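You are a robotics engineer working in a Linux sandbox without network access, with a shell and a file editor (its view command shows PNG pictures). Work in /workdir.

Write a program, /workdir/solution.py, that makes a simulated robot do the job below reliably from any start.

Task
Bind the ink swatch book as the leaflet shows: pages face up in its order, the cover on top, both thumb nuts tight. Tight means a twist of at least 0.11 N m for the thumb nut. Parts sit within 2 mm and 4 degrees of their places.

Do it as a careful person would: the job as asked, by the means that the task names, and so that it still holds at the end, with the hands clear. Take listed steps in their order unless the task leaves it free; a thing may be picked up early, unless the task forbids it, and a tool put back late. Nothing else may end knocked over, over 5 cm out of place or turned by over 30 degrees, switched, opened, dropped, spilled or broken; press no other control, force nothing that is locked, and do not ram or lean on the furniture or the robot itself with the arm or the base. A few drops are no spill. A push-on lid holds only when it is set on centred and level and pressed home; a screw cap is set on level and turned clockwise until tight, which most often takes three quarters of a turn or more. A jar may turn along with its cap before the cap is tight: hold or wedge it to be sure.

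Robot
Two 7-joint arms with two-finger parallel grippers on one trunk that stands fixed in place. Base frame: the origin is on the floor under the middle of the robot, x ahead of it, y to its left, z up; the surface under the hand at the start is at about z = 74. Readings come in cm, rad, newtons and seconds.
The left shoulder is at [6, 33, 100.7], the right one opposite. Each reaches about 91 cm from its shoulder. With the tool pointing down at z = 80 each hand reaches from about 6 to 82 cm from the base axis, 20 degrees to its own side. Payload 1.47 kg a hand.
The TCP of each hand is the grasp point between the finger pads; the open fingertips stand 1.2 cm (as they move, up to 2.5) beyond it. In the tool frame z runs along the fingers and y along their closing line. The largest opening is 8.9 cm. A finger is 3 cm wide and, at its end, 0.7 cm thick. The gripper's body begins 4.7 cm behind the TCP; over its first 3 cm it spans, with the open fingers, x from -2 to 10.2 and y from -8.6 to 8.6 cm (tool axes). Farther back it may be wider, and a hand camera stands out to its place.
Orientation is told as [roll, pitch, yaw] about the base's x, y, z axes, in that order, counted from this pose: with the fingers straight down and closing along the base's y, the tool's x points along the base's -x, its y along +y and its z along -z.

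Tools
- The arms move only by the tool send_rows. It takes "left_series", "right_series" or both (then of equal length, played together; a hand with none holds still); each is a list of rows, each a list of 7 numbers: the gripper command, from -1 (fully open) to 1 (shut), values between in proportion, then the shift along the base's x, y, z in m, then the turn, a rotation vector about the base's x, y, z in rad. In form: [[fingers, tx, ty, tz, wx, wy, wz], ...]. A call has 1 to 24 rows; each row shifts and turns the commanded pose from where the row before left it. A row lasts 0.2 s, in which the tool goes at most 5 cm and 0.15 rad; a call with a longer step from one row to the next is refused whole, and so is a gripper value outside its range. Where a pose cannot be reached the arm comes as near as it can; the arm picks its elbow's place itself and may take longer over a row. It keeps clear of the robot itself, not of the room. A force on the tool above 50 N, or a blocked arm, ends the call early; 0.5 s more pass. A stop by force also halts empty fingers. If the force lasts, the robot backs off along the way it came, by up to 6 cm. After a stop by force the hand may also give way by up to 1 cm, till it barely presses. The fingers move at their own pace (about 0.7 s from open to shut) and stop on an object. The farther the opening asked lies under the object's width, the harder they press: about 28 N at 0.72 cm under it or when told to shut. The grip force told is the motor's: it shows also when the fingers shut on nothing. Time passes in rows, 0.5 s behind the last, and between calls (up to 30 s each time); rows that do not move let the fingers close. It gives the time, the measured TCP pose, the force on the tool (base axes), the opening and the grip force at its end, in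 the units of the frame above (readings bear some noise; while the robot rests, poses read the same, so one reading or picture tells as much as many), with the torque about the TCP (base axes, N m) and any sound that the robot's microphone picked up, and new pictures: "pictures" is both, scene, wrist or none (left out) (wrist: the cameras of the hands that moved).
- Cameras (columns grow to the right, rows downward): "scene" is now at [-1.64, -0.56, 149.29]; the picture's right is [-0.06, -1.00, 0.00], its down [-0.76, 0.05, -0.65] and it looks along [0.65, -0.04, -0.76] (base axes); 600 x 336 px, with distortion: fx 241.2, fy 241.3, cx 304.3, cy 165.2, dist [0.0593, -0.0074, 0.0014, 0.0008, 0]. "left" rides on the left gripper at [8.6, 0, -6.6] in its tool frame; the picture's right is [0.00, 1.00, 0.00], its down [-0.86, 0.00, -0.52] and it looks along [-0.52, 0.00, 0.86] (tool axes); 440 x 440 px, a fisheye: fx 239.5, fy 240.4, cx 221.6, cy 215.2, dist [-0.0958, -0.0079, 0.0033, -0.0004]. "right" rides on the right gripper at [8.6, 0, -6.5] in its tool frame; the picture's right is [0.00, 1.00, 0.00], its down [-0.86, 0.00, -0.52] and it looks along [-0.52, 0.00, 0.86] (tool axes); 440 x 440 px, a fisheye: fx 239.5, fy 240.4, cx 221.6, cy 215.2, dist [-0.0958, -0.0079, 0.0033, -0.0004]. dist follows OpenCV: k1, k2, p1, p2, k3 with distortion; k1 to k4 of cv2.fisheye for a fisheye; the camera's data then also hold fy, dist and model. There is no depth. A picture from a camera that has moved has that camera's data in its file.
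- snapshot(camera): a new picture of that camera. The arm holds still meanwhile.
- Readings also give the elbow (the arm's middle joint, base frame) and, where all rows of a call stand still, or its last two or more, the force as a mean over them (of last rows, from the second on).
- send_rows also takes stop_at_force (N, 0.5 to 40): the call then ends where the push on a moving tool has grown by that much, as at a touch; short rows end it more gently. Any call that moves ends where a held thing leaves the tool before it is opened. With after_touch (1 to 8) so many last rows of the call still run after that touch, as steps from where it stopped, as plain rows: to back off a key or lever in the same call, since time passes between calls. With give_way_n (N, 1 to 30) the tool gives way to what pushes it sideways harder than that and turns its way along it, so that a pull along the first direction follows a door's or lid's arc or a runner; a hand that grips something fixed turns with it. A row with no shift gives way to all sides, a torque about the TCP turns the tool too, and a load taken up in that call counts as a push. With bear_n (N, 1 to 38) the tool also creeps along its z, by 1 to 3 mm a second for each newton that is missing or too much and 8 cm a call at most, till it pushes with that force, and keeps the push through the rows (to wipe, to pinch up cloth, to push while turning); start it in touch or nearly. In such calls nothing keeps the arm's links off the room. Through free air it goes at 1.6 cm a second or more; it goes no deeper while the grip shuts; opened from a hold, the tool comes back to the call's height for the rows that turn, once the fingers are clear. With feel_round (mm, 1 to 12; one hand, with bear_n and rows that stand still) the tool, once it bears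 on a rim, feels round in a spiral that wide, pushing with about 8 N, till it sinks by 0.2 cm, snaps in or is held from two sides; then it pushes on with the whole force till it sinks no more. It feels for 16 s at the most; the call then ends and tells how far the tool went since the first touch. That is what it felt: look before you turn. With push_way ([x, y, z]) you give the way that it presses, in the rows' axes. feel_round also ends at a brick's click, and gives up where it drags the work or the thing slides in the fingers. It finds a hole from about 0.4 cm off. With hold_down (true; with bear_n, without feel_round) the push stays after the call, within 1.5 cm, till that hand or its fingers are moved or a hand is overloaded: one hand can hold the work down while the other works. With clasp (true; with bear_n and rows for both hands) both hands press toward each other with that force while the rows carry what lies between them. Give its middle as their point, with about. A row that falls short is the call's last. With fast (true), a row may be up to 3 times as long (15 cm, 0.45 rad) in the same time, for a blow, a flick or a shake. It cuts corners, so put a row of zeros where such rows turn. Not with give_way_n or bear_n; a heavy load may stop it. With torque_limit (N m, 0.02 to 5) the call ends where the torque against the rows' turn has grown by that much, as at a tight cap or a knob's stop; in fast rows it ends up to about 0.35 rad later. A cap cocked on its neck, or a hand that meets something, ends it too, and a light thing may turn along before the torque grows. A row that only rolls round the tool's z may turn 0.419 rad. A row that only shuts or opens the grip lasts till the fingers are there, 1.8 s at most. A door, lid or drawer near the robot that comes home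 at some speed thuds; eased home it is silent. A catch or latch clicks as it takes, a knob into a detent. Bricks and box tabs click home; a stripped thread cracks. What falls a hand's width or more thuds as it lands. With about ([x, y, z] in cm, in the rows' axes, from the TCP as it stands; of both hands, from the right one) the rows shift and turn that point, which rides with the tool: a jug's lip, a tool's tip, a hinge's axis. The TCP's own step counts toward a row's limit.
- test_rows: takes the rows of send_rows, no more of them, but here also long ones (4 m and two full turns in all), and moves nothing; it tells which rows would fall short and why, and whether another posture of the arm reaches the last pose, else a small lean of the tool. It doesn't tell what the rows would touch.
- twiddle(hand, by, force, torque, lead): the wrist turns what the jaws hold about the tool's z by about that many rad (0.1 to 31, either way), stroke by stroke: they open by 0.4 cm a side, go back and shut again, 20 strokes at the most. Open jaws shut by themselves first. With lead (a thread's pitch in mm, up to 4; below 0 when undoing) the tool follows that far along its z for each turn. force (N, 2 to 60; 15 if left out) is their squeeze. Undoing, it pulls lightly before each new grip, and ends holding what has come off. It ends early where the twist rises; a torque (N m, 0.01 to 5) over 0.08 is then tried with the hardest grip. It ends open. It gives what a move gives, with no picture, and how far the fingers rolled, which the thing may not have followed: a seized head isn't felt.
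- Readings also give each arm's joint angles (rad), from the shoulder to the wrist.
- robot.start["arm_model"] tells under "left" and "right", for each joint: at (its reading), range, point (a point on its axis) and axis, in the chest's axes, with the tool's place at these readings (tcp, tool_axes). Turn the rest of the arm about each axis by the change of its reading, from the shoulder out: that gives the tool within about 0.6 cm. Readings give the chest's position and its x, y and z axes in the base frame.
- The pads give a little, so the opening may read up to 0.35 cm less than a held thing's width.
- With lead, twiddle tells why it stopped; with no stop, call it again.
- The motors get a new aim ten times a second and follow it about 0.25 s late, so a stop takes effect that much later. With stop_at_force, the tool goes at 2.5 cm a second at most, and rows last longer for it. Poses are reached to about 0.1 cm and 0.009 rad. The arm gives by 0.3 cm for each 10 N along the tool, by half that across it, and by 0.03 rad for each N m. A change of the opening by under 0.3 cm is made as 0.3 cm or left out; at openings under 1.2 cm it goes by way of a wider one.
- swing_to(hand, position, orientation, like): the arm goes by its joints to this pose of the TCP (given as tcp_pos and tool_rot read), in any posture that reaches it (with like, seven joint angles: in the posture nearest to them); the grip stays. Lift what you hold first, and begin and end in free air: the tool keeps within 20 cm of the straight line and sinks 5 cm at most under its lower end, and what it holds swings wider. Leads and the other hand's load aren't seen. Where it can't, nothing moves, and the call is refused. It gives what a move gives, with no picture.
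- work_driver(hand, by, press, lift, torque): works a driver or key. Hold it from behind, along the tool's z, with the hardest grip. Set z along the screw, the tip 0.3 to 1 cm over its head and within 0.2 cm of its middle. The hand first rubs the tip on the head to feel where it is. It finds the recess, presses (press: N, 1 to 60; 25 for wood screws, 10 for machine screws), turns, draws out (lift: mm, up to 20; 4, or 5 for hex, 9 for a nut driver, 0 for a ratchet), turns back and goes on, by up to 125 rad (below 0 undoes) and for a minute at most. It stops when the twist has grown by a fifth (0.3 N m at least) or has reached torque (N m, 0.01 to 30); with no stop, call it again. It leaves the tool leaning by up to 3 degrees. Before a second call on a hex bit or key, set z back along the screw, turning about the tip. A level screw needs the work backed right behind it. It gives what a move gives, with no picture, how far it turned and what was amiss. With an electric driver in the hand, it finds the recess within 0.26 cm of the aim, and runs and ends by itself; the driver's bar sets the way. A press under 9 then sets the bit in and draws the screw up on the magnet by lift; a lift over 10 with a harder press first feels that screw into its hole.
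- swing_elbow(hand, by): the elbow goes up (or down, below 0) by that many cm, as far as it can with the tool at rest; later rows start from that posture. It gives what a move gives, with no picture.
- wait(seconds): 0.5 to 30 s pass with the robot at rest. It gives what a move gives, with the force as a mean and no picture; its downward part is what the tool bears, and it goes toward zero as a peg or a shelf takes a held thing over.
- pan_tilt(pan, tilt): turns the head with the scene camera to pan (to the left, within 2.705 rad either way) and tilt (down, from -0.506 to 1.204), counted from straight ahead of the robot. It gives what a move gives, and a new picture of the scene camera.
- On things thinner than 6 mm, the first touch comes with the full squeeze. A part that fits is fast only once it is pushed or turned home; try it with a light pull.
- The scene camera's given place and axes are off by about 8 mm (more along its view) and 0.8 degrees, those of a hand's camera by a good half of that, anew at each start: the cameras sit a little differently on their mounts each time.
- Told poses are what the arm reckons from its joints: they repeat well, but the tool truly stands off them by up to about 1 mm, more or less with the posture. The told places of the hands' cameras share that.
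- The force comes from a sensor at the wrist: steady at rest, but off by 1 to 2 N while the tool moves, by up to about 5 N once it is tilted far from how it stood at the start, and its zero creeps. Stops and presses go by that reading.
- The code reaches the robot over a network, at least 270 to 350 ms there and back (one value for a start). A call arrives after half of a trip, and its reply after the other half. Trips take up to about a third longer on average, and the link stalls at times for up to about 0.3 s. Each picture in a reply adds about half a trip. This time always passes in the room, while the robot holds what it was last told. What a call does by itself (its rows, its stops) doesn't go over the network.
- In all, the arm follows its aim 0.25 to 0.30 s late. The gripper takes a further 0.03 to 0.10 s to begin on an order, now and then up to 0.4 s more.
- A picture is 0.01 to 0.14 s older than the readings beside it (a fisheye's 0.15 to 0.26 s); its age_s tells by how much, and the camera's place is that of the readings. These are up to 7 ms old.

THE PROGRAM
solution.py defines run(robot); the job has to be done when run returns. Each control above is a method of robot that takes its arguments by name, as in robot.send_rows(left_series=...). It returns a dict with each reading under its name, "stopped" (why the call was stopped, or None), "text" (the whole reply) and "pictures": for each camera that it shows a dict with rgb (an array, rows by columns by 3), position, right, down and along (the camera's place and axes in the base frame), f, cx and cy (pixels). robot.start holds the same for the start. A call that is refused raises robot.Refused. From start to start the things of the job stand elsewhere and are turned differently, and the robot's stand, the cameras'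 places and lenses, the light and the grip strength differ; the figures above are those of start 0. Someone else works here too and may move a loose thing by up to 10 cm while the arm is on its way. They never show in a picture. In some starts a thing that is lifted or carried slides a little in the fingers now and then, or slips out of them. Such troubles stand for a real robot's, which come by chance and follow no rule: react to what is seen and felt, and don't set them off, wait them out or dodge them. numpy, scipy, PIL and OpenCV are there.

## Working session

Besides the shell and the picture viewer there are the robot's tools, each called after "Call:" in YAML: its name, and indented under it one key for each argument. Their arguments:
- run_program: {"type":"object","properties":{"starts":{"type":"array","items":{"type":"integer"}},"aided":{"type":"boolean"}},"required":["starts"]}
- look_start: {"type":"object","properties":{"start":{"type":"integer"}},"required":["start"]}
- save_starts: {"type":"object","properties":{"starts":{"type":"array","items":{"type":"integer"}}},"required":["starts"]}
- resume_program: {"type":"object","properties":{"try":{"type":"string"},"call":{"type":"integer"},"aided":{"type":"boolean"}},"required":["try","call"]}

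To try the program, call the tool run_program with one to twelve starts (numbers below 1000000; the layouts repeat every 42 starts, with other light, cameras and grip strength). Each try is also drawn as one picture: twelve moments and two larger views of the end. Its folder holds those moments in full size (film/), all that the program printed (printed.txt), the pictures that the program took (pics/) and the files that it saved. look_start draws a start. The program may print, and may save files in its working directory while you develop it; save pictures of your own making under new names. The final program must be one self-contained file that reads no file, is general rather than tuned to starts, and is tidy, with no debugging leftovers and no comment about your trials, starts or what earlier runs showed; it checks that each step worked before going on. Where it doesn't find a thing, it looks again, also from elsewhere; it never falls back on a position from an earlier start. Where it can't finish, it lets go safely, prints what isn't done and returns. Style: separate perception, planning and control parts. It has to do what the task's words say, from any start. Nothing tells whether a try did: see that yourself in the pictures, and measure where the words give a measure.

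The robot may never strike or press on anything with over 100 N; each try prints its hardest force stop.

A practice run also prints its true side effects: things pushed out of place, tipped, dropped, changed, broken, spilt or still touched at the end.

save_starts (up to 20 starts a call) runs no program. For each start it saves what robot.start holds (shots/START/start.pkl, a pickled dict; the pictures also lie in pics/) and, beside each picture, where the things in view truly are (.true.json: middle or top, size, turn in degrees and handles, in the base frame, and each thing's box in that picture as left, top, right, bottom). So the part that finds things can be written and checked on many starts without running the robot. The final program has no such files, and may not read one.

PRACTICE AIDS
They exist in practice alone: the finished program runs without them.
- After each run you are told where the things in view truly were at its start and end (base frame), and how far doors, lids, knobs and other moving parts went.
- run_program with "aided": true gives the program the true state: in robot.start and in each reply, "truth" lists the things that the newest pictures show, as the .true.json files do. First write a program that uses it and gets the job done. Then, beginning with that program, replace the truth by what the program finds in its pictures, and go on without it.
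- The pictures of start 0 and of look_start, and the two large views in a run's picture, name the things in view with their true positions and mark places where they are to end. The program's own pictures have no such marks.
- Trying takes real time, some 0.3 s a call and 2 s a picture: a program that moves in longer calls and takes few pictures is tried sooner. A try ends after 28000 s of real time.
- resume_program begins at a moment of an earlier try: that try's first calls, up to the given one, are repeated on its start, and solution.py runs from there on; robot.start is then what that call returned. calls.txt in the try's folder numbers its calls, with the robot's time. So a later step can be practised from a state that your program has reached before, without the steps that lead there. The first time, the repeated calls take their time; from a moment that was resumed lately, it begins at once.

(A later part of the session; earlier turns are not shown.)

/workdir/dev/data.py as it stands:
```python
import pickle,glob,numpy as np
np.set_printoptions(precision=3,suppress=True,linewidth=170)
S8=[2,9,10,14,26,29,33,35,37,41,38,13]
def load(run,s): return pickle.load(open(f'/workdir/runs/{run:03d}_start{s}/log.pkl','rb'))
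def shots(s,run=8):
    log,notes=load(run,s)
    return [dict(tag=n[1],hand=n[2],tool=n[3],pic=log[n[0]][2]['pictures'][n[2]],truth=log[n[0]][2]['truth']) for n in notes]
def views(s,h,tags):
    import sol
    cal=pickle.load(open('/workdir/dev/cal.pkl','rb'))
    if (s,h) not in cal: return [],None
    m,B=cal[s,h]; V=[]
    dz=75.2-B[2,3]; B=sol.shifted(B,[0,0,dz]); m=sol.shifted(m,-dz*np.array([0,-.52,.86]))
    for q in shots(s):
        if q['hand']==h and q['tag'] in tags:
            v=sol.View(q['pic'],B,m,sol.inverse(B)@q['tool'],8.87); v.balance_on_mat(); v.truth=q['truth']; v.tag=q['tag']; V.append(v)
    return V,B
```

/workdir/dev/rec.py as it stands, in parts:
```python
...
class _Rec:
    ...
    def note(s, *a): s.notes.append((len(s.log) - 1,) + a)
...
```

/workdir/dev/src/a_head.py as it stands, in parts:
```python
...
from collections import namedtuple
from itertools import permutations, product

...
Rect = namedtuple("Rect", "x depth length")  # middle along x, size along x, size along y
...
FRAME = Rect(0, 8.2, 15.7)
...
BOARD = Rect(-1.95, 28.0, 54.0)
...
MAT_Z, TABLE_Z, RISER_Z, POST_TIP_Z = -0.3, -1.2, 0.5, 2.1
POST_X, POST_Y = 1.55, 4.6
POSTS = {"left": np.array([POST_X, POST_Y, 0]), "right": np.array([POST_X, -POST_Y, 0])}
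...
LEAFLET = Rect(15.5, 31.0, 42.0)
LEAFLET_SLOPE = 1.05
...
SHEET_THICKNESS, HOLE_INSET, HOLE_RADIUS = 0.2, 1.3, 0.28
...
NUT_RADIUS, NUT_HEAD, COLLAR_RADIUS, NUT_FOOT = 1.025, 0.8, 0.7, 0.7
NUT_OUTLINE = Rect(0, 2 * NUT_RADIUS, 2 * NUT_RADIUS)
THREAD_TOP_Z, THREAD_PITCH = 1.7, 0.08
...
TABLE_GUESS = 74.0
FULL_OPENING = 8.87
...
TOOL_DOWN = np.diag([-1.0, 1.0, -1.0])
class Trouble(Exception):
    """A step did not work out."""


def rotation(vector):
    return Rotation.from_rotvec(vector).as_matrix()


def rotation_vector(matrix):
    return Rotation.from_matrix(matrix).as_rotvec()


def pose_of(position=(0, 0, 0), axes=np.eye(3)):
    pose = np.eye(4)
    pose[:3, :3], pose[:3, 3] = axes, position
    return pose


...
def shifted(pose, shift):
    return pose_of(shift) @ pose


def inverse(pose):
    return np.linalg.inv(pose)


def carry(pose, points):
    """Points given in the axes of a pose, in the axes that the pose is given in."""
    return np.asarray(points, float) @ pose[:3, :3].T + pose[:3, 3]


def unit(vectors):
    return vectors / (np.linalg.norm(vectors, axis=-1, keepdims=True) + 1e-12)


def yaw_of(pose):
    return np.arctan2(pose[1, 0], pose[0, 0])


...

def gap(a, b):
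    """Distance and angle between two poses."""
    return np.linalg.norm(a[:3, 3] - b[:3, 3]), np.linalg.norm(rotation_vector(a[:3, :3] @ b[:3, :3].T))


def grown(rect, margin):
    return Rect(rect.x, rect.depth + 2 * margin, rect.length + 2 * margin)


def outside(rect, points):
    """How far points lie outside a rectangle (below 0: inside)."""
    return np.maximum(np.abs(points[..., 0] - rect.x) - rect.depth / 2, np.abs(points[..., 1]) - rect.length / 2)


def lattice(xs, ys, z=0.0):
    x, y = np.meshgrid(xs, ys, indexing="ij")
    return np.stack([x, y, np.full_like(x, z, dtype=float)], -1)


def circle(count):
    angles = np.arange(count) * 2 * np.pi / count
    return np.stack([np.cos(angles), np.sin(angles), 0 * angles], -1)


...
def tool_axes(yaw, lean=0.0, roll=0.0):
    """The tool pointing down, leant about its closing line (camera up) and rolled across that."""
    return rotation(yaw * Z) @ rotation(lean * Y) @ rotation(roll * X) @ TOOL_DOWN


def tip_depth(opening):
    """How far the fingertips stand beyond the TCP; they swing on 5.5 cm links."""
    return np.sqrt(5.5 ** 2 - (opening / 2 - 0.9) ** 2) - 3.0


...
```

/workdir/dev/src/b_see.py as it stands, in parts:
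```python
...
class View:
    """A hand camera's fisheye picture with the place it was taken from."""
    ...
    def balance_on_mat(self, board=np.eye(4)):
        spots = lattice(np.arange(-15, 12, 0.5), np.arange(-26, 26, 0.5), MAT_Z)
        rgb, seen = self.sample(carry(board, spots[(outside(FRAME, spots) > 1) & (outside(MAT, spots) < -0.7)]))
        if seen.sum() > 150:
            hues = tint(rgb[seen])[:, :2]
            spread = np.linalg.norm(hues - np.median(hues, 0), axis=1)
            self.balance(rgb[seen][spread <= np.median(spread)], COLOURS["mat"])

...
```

```bash
cd /workdir/dev
cat > src/d_plan.py <<'E'


# =============================================================================
# Planning
# =============================================================================

TRAVEL_Z = POST_TIP_Z + 1.2  # the fingertips' height on the way
SHEET_BITE, LEAST_BITE = 0.65, 0.27  # how far the fingertips reach under a sheet's face
SHEET_PLAY, NUT_OPENING = 1.2, 3.3  # how much wider than a sheet, and how wide for a nut, the fingers open


class Reach:
    """The poses that one arm can give its tool.

    The wrist angle is 0 with the camera on the side away from the shoulder."""

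    SPAN, WRIST_OFFSET, WRIST_LENGTH, WRIST_RANGE = 64.0, 7.6, 24.7, 2.65

    def __init__(self, shoulder):
        self.shoulder = shoulder

    def slack(self, tool):
        x, y, z = (self.shoulder - tool[:3, 3]) @ tool[:3, :3]
        return self.SPAN - np.hypot(np.hypot(x, y) - self.WRIST_OFFSET, z + self.WRIST_LENGTH)

    def inward(self, place):
        return unit((self.shoulder - place) * [1, 1, 0])

    def yaw_for(self, place, wrist):
        return bearing(self.inward(place)) + wrist

    def coordinates(self, tool):
        """Position, tilt about x and y, and wrist angle."""
        axes = tool[:3, :3] @ TOOL_DOWN
        yaw = np.arctan2(axes[1, 0] - axes[0, 1], axes[0, 0] + axes[1, 1])
        wrist = (yaw - self.yaw_for(tool[:3, 3], 0) + np.pi) % (2 * np.pi) - np.pi
        return np.r_[tool[:3, 3], rotation_vector(axes @ rotation(-yaw * Z))[:2], wrist]

    def tool_at(self, coordinates):
        place, tilt = coordinates[:3], np.r_[coordinates[3:5], 0]
        return pose_of(place, rotation(tilt) @ tool_axes(self.yaw_for(place, coordinates[5])))

    def wrist(self, tool):
        return self.coordinates(tool)[5]

    def allows(self, tool):
        return self.slack(tool) > 0.4 and abs(self.wrist(tool)) < self.WRIST_RANGE


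class Layout:
    """What is known to lie where."""

    def __init__(self):
        self.leaflet = pose_of((15, 0, TABLE_Z), rotation(-LEAFLET_SLOPE * Y))
        self.sheets = {}  # the poses of loose sheets
        self.risers = {}  # the tops of the risers that they lay on at first
        self.nuts = []  # the places of loose nuts
        self.bound = []  # the sheets on the posts, from the bottom up
        self.capped = []  # the names of the posts that carry a nut

    def place_of(self, sheet):
        level = self.bound.index(sheet) if sheet in self.bound else len(self.bound)
        return pose_of((POST_X + HOLE_INSET - sheet.outline.depth / 2, 0, (level + 1) * SHEET_THICKNESS))

    def book(self):
        return [(self.place_of(sheet), sheet.outline) for sheet in self.bound]

    def tops(self):
        """The upper faces (pose, outline) of everything on the table."""
        tops = [(pose_of(MAT_Z * Z), BOARD), (np.eye(4), FRAME), *self.book(),
                (shifted(self.leaflet, -1.3 * X), grown(LEAFLET, 1.0))]
        tops += [(pose_of(post + POST_TIP_Z * Z), Rect(0, 0.6, 0.6)) for post in POSTS.values()]
        tops += [(pose_of(POSTS[name] + POST_TIP_Z * Z), NUT_OUTLINE) for name in self.capped]
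        tops += [(pose, sheet.outline) for sheet, pose in self.sheets.items()]
        tops += [(pose, grown(sheet.outline, -0.7)) for sheet, pose in self.risers.items()]
        return tops + [(pose_of(place + NUT_RADIUS * Z), NUT_OUTLINE) for place in self.nuts]

    def not_nuts(self):
        """The flat things (pose, outline) on which nothing counts as a loose nut."""
        screens = [(shifted(self.leaflet, -X), grown(LEAFLET, 1.0))]
        screens += [(pose_of(POSTS[name] + THREAD_TOP_Z * Z), grown(NUT_OUTLINE, 0.6)) for name in self.capped]
        return screens + [(pose, grown(sheet.outline, 0.4)) for sheet, pose in self.sheets.items()]

    def floor(self, points, margin=0.2):
        """The height of whatever stands under or over these points."""
        heights = np.full(points.shape[:-1], TABLE_Z)
        for pose, outline in self.tops():
            offsets = points - pose[:3, 3]
            offsets[..., 2] = -offsets[..., :2] @ pose[:2, 2] / pose[2, 2]
            covered = outside(outline, offsets @ pose[:3, :3]) < margin
            heights[covered] = np.maximum(heights, pose[2, 3] + offsets[..., 2])[covered]
        return heights

    def headroom(self, tool, *openings):
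        """How far the hand could sink before it meets something."""
        points = carry(tool, np.concatenate([hand_points(opening) for opening in openings]))
        return np.min(points[:, 2] - self.floor(points))

    def free_spots(self, room, near):
        """Points of the mat with this rectangle of bare mat round them, the nearest first."""
        spots = lattice(np.arange(-13, 10.0), np.arange(-24, 25.0), MAT_Z).reshape(-1, 3)
        probes = lattice(np.linspace(-1, 1, 9) * room.depth / 2, np.linspace(-1, 1, 11) * room.length / 2)
        bare = np.all(np.abs(self.floor(spots[:, None] + probes.reshape(-1, 3)) - MAT_Z) < 0.01, 1)
        return sorted(spots[bare], key=lambda spot: np.linalg.norm(spot - near))


def levelled(pose, height):
    return pose_of((*pose[:2, 3], height), rotation(yaw_of(pose) * Z))


def settled_sheet(pose):
    """A sheet's measured pose, made exact where it lies flat on the risers, the mat or the table."""
    for support in (RISER_Z, MAT_Z, TABLE_Z):
        if abs(pose[2, 3] - support - SHEET_THICKNESS) < 0.3 and abs(pose[2, 0]) < 0.1 and abs(pose[2, 1]) < 0.02:
            return levelled(pose, support + SHEET_THICKNESS)
    return pose


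def settled_nut(pose, layout):
    """A nut's measured pose, made exact where it stands on its collar or lies on its face."""
    floor = np.median(layout.floor(pose[:3, 3] + 0.5 * circle(7), margin=0))
    for axes, height in ((np.eye(3), NUT_FOOT), (rotation(np.pi * X), NUT_HEAD / 2)):
        if pose[:3, 2] @ axes[:, 2] > np.cos(0.25):
            resting = abs(pose[2, 3] - floor - height) < 0.4
            return pose_of((*pose[:2, 3], floor + height if resting else pose[2, 3]), axes)
    return pose


def in_free_air(tool, opening, reach, layout):
    """A tool pose raised to travel height and drawn in till it is in reach and clear of everything."""
    tool = shifted(tool, max(0.0, TRAVEL_Z - carry(tool, hand_points(opening))[:, 2].min()) * Z)
    for _ in range(150):
        if reach.slack(tool) >= 0 and layout.headroom(tool, opening) > 0.8:
            return tool
        tool = shifted(tool, 0.25 * reach.inward(tool[:3, 3]))
    raise Trouble("there is no free way for the hand")


def route(start, goal, opening, reach, layout):
    """Poses in free air from over one pose to over another, turning the way that the wrist can."""
    first, last = reach.coordinates(start), reach.coordinates(goal)
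    count = 2 + int(max(np.linalg.norm((last - first)[:3]) / 3.5, np.linalg.norm((last - first)[3:]) / 0.4))
    return [in_free_air(reach.tool_at(via), opening, reach, layout) for via in np.linspace(first, last, count)]


def pinch(tips, axes, width):
    """The tool pose that has the middle of its fingertips at this point."""
    return pose_of(tips - tip_depth(width) * axes[:, 2], axes)


def sheet_hold(sheet, start, goal, reach, layout):
    """How to hold a sheet (the tool's pose in its axes) from one pose to another, after its awkwardness; or None."""
    depth = sheet.outline.depth
    choices = product((0, 1.5, -1.5, 3, -3, 4, -4), np.arange(-0.2, 0.41, 0.1), np.arange(-0.12, 0.13, 0.04), (1, -1))
    ranked = sorted((0.01 * offset ** 2 + abs(lean) + 3 * abs(roll), offset, lean, roll, way)
                    for offset, lean, roll, way in choices)
    inner = np.sign(reach.inward(goal[:3, 3]) @ goal[:3, 1])
    for cost, offset, lean, roll, way in sorted(ranked, key=lambda c: c[0] + 0.25 * (c[-1] != inner)):
        hold = pinch(np.array([0, offset, -SHEET_BITE]), tool_axes(way * np.pi / 2, lean, roll), depth)
        if reach.allows(start @ hold) and reach.allows(goal @ hold):
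            room = layout.headroom(start @ hold, depth, depth + SHEET_PLAY)
            rise = np.clip(0.15 - room, 0, SHEET_BITE - LEAST_BITE - abs(roll) * depth / 2)
            if room + rise > -0.1:
                return cost, shifted(hold, rise * Z)
    return None


def plan_sheet_move(sheet, start, reaches, layout):
    """Which hand takes a sheet where, and how: to its place, or first to where the other hand can take over."""
    def best_move(source, goal):
        holds = {hand: sheet_hold(sheet, source, goal, reach, layout) for hand, reach in reaches.items()}
        hands = sorted((hand for hand in holds if holds[hand]),
                       key=lambda hand: holds[hand][0] - 0.002 * reaches[hand].slack(source @ holds[hand][1]))
        return (hands[0], holds[hands[0]][1], goal) if hands else None

    place = layout.place_of(sheet)
    direct = best_move(start, place)
    if direct:
        return direct
    middle = np.mean([reach.shoulder for reach in reaches.values()], 0) * Y - 10 * X
    for spot in layout.free_spots(grown(sheet.outline, 1.6), middle)[:12]:
        relay = pose_of(spot + SHEET_THICKNESS * Z)
        if best_move(relay, place) and best_move(start, relay):
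            return best_move(start, relay)
    raise Trouble(f"neither hand can take the {sheet.name} sheet")


def nut_hold(centre, yaw, lean, bite=0.4, offset=0.0):
    """The tool pose that holds the nut at this place by its rim."""
    axes = tool_axes(yaw, lean)
    return pinch(centre + axes @ [offset, 0, bite], axes, 2 * NUT_RADIUS)


def stroke_yaws(post, lean, reach):
    """The tool's yaws, in clockwise order, at which it reaches a nut on this post with this lean."""
    yaws = reach.yaw_for(post, np.arange(2.4, -2.41, -0.1))
    return [yaw for yaw in yaws if reach.allows(nut_hold(post + POST_TIP_Z * Z, yaw, lean))]


def turning_lean(post, reach):
    """The least lean with which a hand can make good strokes on this post; infinite if there is none."""
    return next((lean for lean in (0, 0.15, 0.3, 0.45, 0.6) if len(stroke_yaws(post, lean, reach)) > 18), np.inf)


def nut_grasps(nut, leans, reach, layout):
    """The ways (awkwardness, lean, tool pose) in which a hand can take a nut by its rim."""
    centre, axis = nut[:3, 3], nut[:3, 2]
    flat = abs(axis[2]) > 0.9
    yaws = np.arange(24) * np.pi / 12 + (0 if flat else bearing(axis))
    for yaw, lean in product(yaws, leans):
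        askew = abs(tool_axes(yaw)[:, 1] @ axis)
        if askew > 0.27 or not reach.allows(nut_hold(centre, yaw, lean)):
            continue
        for offset, bite in product((0, 0.3, -0.3, 0.6, -0.6), (0.6, 0.4, 0.2)):
            tool = nut_hold(centre, yaw, lean, bite, offset)
            if layout.headroom(tool, 2 * NUT_RADIUS, NUT_OPENING) > 0.15:
                cramped = layout.headroom(tool, NUT_OPENING + 1.2) < 0
                cost = (2 * askew + abs(offset) + 0.5 * abs(lean) + 0.3 * (bite < 0.3) + 0.2 * cramped
                        + 0.03 * abs(reach.wrist(tool) - 1.5))
                yield cost, lean, tool
                break


def plan_righting(nut, reach, layout):
    """How to take a nut and with what lean to set it down, to bring it as nearly upright as can be; or None."""
    leans = np.arange(-0.45, 1.1, 0.15)
    options = []
    for cost, lean, tool in nut_grasps(nut, leans, reach, layout):
        axis = nut[:3, 2] @ tool[:3, :3]
        for release in leans:
            tilt = np.arccos(np.clip((tool_axes(0, release) @ axis)[2], -1, 1))
            options.append((cost + 0.4 * abs(release) + 0.3 * tilt + 3 * max(0, tilt - 0.6), tool, release))
    return min(options, key=lambda option: option[0], default=None)


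def plan_staging(nut, tool, lean, hand, reaches, layout):
    """The tool pose that sets a held nut down on bare mat where both hands reach it."""
    reach, held = reaches[hand], carry(inverse(tool), nut[:3, 3])
    wrist = 0.0 if lean > 0.4 else reach.wrist(tool).clip(-2.3, 2.3)
    for spot in layout.free_spots(Rect(0, 8.0, 8.0), nut[:3, 3]):
        if all(other.slack(nut_hold(spot, 0, 0)) > 2 for other in reaches.values()):
            axes = tool_axes(reach.yaw_for(spot, wrist), lean)
            upright = abs((axes @ tool[:3, :3].T @ nut[:3, 2])[2])
            goal = pose_of(spot + (1.15 - 0.35 * upright ** 2) * Z - axes @ held, axes)
            room = layout.headroom(goal, 2 * NUT_RADIUS, NUT_OPENING)
            if reach.allows(goal) and room > -0.8:
                return shifted(goal, max(0.0, 0.1 - room) * Z)
    raise Trouble("there is no room on the mat for a nut")
E
cat > src/e_arm.py <<'E'


# =============================================================================
# Control
# =============================================================================

class Arm:
    """One arm with its gripper and camera. Each arm has its own estimate of where the board is."""

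    def __init__(self, robot, name):
        self.robot, self.name = robot, name
        self.side = 1 if name == "left" else -1
        self.reading = robot.start
        self.board, self.mount = pose_of((60, 0, TABLE_GUESS - TABLE_Z)), np.eye(4)
        self.grip = FULL_OPENING
        self.take_aim()

    def read(self, key):
        return np.asarray(self.reading[f"{self.name}_{key}"])

    @property
    def measured(self):
        """The tool's pose in the base frame."""
        return pose_of(self.read("tcp_pos"), Rotation.from_euler("xyz", self.read("tool_rot")).as_matrix() @ TOOL_DOWN)

    @property
    def tool(self):
        return inverse(self.board) @ self.measured

    @property
    def target(self):
        return inverse(self.board) @ self.aim

    @property
    def opening(self):
        return float(self.read("opening"))

    @property
    def twist(self):
        return float(self.read("wrist_torque")[2])

    @property
    def reach(self):
        return Reach(carry(inverse(self.board), (6, 33 * self.side, 100.7)))

    def take_aim(self):
        """Rows count from the commanded pose; after a stop or a swing that is about where the tool stands."""
        self.aim, self.arrivals = self.measured, 0

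    def refine_aim(self):
        """Averages the scatter of the arrivals out of the estimate of the commanded pose."""
        self.arrivals += 1
        shift, turn = (part / self.arrivals for part in difference(self.measured, self.aim))
        self.aim = pose_of(self.aim[:3, 3] + shift, rotation(turn) @ self.aim[:3, :3])

    def send(self, steps, **options):
        """Plays steps (shift and turn in the base frame); gives the reason if they were stopped."""
        fingers = float(np.clip(1 - 2 * self.grip / FULL_OPENING, -1, 1))
        rows = [[fingers, *map(float, shift / 100), *map(float, turn)] for shift, turn in steps]
        for first in range(0, len(rows), 24):
            self.reading = self.robot.send_rows(**{f"{self.name}_series": rows[first:first + 24]}, **options)
            if self.reading["stopped"]:
                trace("stopped", self.name, self.reading["stopped"], self.tool[:3, 3], self.read("ft_force"))  # dev
                self.take_aim()
                return self.reading["stopped"]
        return None

    def follow(self, poses, pace=4.0, spin=0.14, **options):
        """Moves through poses, by at most `pace` and `spin` a row; gives the reason if it was stopped."""
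        steps = []
        for pose in poses:
            shift, turn = difference(self.board @ pose, self.aim)
            count = int(np.ceil(max(np.linalg.norm(shift) / pace, np.linalg.norm(turn) / spin, 0.1)))
            steps += [(shift / count, turn / count)] * count
            self.aim = self.board @ pose
        return self.send(steps, **options)

    def move(self, *poses, **options):
        """Moves through free air."""
        stopped = self.follow(poses, **options)
        distance, angle = gap(self.measured, self.aim)
        if stopped or distance > 0.5 or angle > 0.05:
            trace("short", self.name, distance, angle, self.read("joint angles"), self.target[:3, 3])  # dev
            self.take_aim()
            raise Stuck(f"the {self.name} hand did not arrive ({stopped or 'out of reach'})")
        self.refine_aim()

    def rise(self, height, **options):
        self.move(shifted(self.target, height * Z), **options)

    def lower(self, pose, force, pace=0.25):
        """Moves slowly to a pose; tells whether it met something on the way."""
        return self.follow([pose], pace=pace, stop_at_force=force) is not None

    def travel(self, goal, layout):
        """Rises to free air and goes to the free air nearest to a pose."""
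        self.move(*route(self.target, goal, max(self.grip, self.opening), self.reach, layout))

    def set_fingers(self, width):
        if width != self.grip:
            self.grip = width
            self.send([(np.zeros(3), np.zeros(3))] * 2)

    def take(self, width, squeeze):
        """Shuts the fingers on a thing of this width and checks that it is there."""
        self.set_fingers(width - squeeze)
        trace("take", self.name, width, self.opening, self.read("gripper_force"), self.read("ft_force"))  # dev
        if not self.holds(width):
            raise Trouble("the fingers missed")

    def holds(self, width):
        return self.read("gripper_force") > 2 and abs(self.opening - width) < 0.45

    def look(self):
        picture = self.robot.snapshot(camera=self.name)["pictures"][self.name]
        view = View(picture, self.board, self.mount, self.tool, self.opening)
        view.balance_on_mat()
        self.robot.note("look", self.name, self.board, self.mount, self.tool, self.opening)  # dev
        return view

    def swing_home(self):
        """Goes high over the arm's own side of the table, with the elbow up and the wrist unwound."""
        shoulder_turn, yaw = 0.2 * self.side, 0.3 * self.side
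        posture = [shoulder_turn, 0.3, 0, 1.7, 0, 1.1, shoulder_turn + yaw - np.pi * self.side]
        self.reading = self.robot.swing_to(hand=self.name, position=[48, 24 * self.side, 100],
                                           orientation=[0, 0, yaw], like=posture)
        self.take_aim()

    def park(self, layout):
        """Goes out of the other hand's way."""
        place = carry(inverse(self.board), (52, 42 * self.side, 97))
        self.travel(self.reach.tool_at(np.r_[place, 0, 0, self.reach.wrist(self.target).clip(-2, 2)]), layout)
E
python3 - <<'E'
p='src/a_head.py'; s=open(p).read()
s=s.replace('''    """A step did not work out."""
''','''    """A step did not work out."""


class Stuck(Trouble):
    """An arm did not get where it was sent."""
''')
s=s.replace('''def yaw_of(pose):
    return np.arctan2(pose[1, 0], pose[0, 0])
''','''def bearing(vector):
    return np.arctan2(vector[1], vector[0])


def yaw_of(pose):
    return bearing(pose[:3, 0])
''')
s=s.replace('''def gap(a, b):
    """Distance and angle between two poses."""
    return np.linalg.norm(a[:3, 3] - b[:3, 3]), np.linalg.norm(rotation_vector(a[:3, :3] @ b[:3, :3].T))
''','''def difference(a, b):
    """The shift and the turn that lead from pose b to pose a."""
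    return a[:3, 3] - b[:3, 3], rotation_vector(a[:3, :3] @ b[:3, :3].T)


def gap(a, b):
    """Distance and angle between two poses."""
    return np.linalg.norm(difference(a, b), axis=1)
''')
s+='''

@lru_cache(maxsize=64)
def hand_points(opening):
    """Points on the fingers, the body, the camera and the wrist, in tool axes."""
    half, tip = opening / 2, tip_depth(opening)
    sections = [(1.0, 0.7, 0.0), (1.5, 0.7, 1.2), (1.5, 1.4, 1.9), (1.8, 2.2, 3.6), (1.8, 4.4, 5.0)]
    fingers = [lattice(np.linspace(-wide, wide, 5), side * (half + np.linspace(0, thick, 3)), tip - back)
               for wide, thick, back in sections for side in (1, -1)]
    body = [lattice(np.linspace(-2, 4, 4), np.linspace(-6, 6, 7), -4.5),
            lattice(np.linspace(4, 11, 5), np.linspace(-2.5, 2.5, 3), -4.5),
            lattice([12.0], [-2.5, 2.5], -8.0)]
    wrist = [6 * circle(8) - back * Z for back in (9, 15, 21, 28)]
    return np.concatenate([part.reshape(-1, 3) for part in fingers + body + wrist])
'''
s=s.replace("from itertools","from functools import lru_cache\nfrom itertools")
open(p,'w').write(s)
E
cat > /tmp/a.py <<'E'
import sys; sys.path.insert(0,'/workdir/dev')
from data import *
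log,notes=load(8,2)
for n in notes[:2]+notes[16:21]: print(n[1],n[2],n[3][:3,3].round(1),np.round(np.arctan2(-n[3][1,0],-n[3][0,0]),2),n[4])
for l in log[1:4]: print(l[0],[ (k,v.get('age_s')) for k,v in l[2].get('pictures',{}).items()], l[2].get('time_s'), l[2].get('taken'))
E
python3 /tmp/a.py
```

```text
home left [ 48.1  24.  100. ] 0.3 [1.414, -0.353, -1.072, 2.098, -0.326, 1.234, -2.358]
home right [ 48.  -24.1 100. ] -0.3 [1.311, -0.298, -0.997, 2.101, -0.264, 1.22, -2.414]
leaf right [59.6  0.4 94.3] -0.3 [1.276, 0.438, -0.686, 1.815, -0.358, 0.663, -1.904]
cal right [63.6  0.5 83.4] -0.5 [0.714, 0.845, -0.297, 1.218, 0.248, 1.117, -2.239]
cal right [62.2 -0.2 82.7] -1.57 [0.895, 1.119, -0.595, 0.841, 0.192, 1.491, -1.061]
cal right [63.5  0.5 82.7] -1.56 [0.597, 0.721, -0.246, 1.524, 0.846, 0.881, -1.698]
cal right [63.5  0.5 83.2] -2.7 [0.932, 0.935, -0.668, 1.204, 0.569, 1.185, -0.185]
send_rows [] 1.5 None
snapshot [('left', 0.194)] None 
send_rows [] 3.5 None
```

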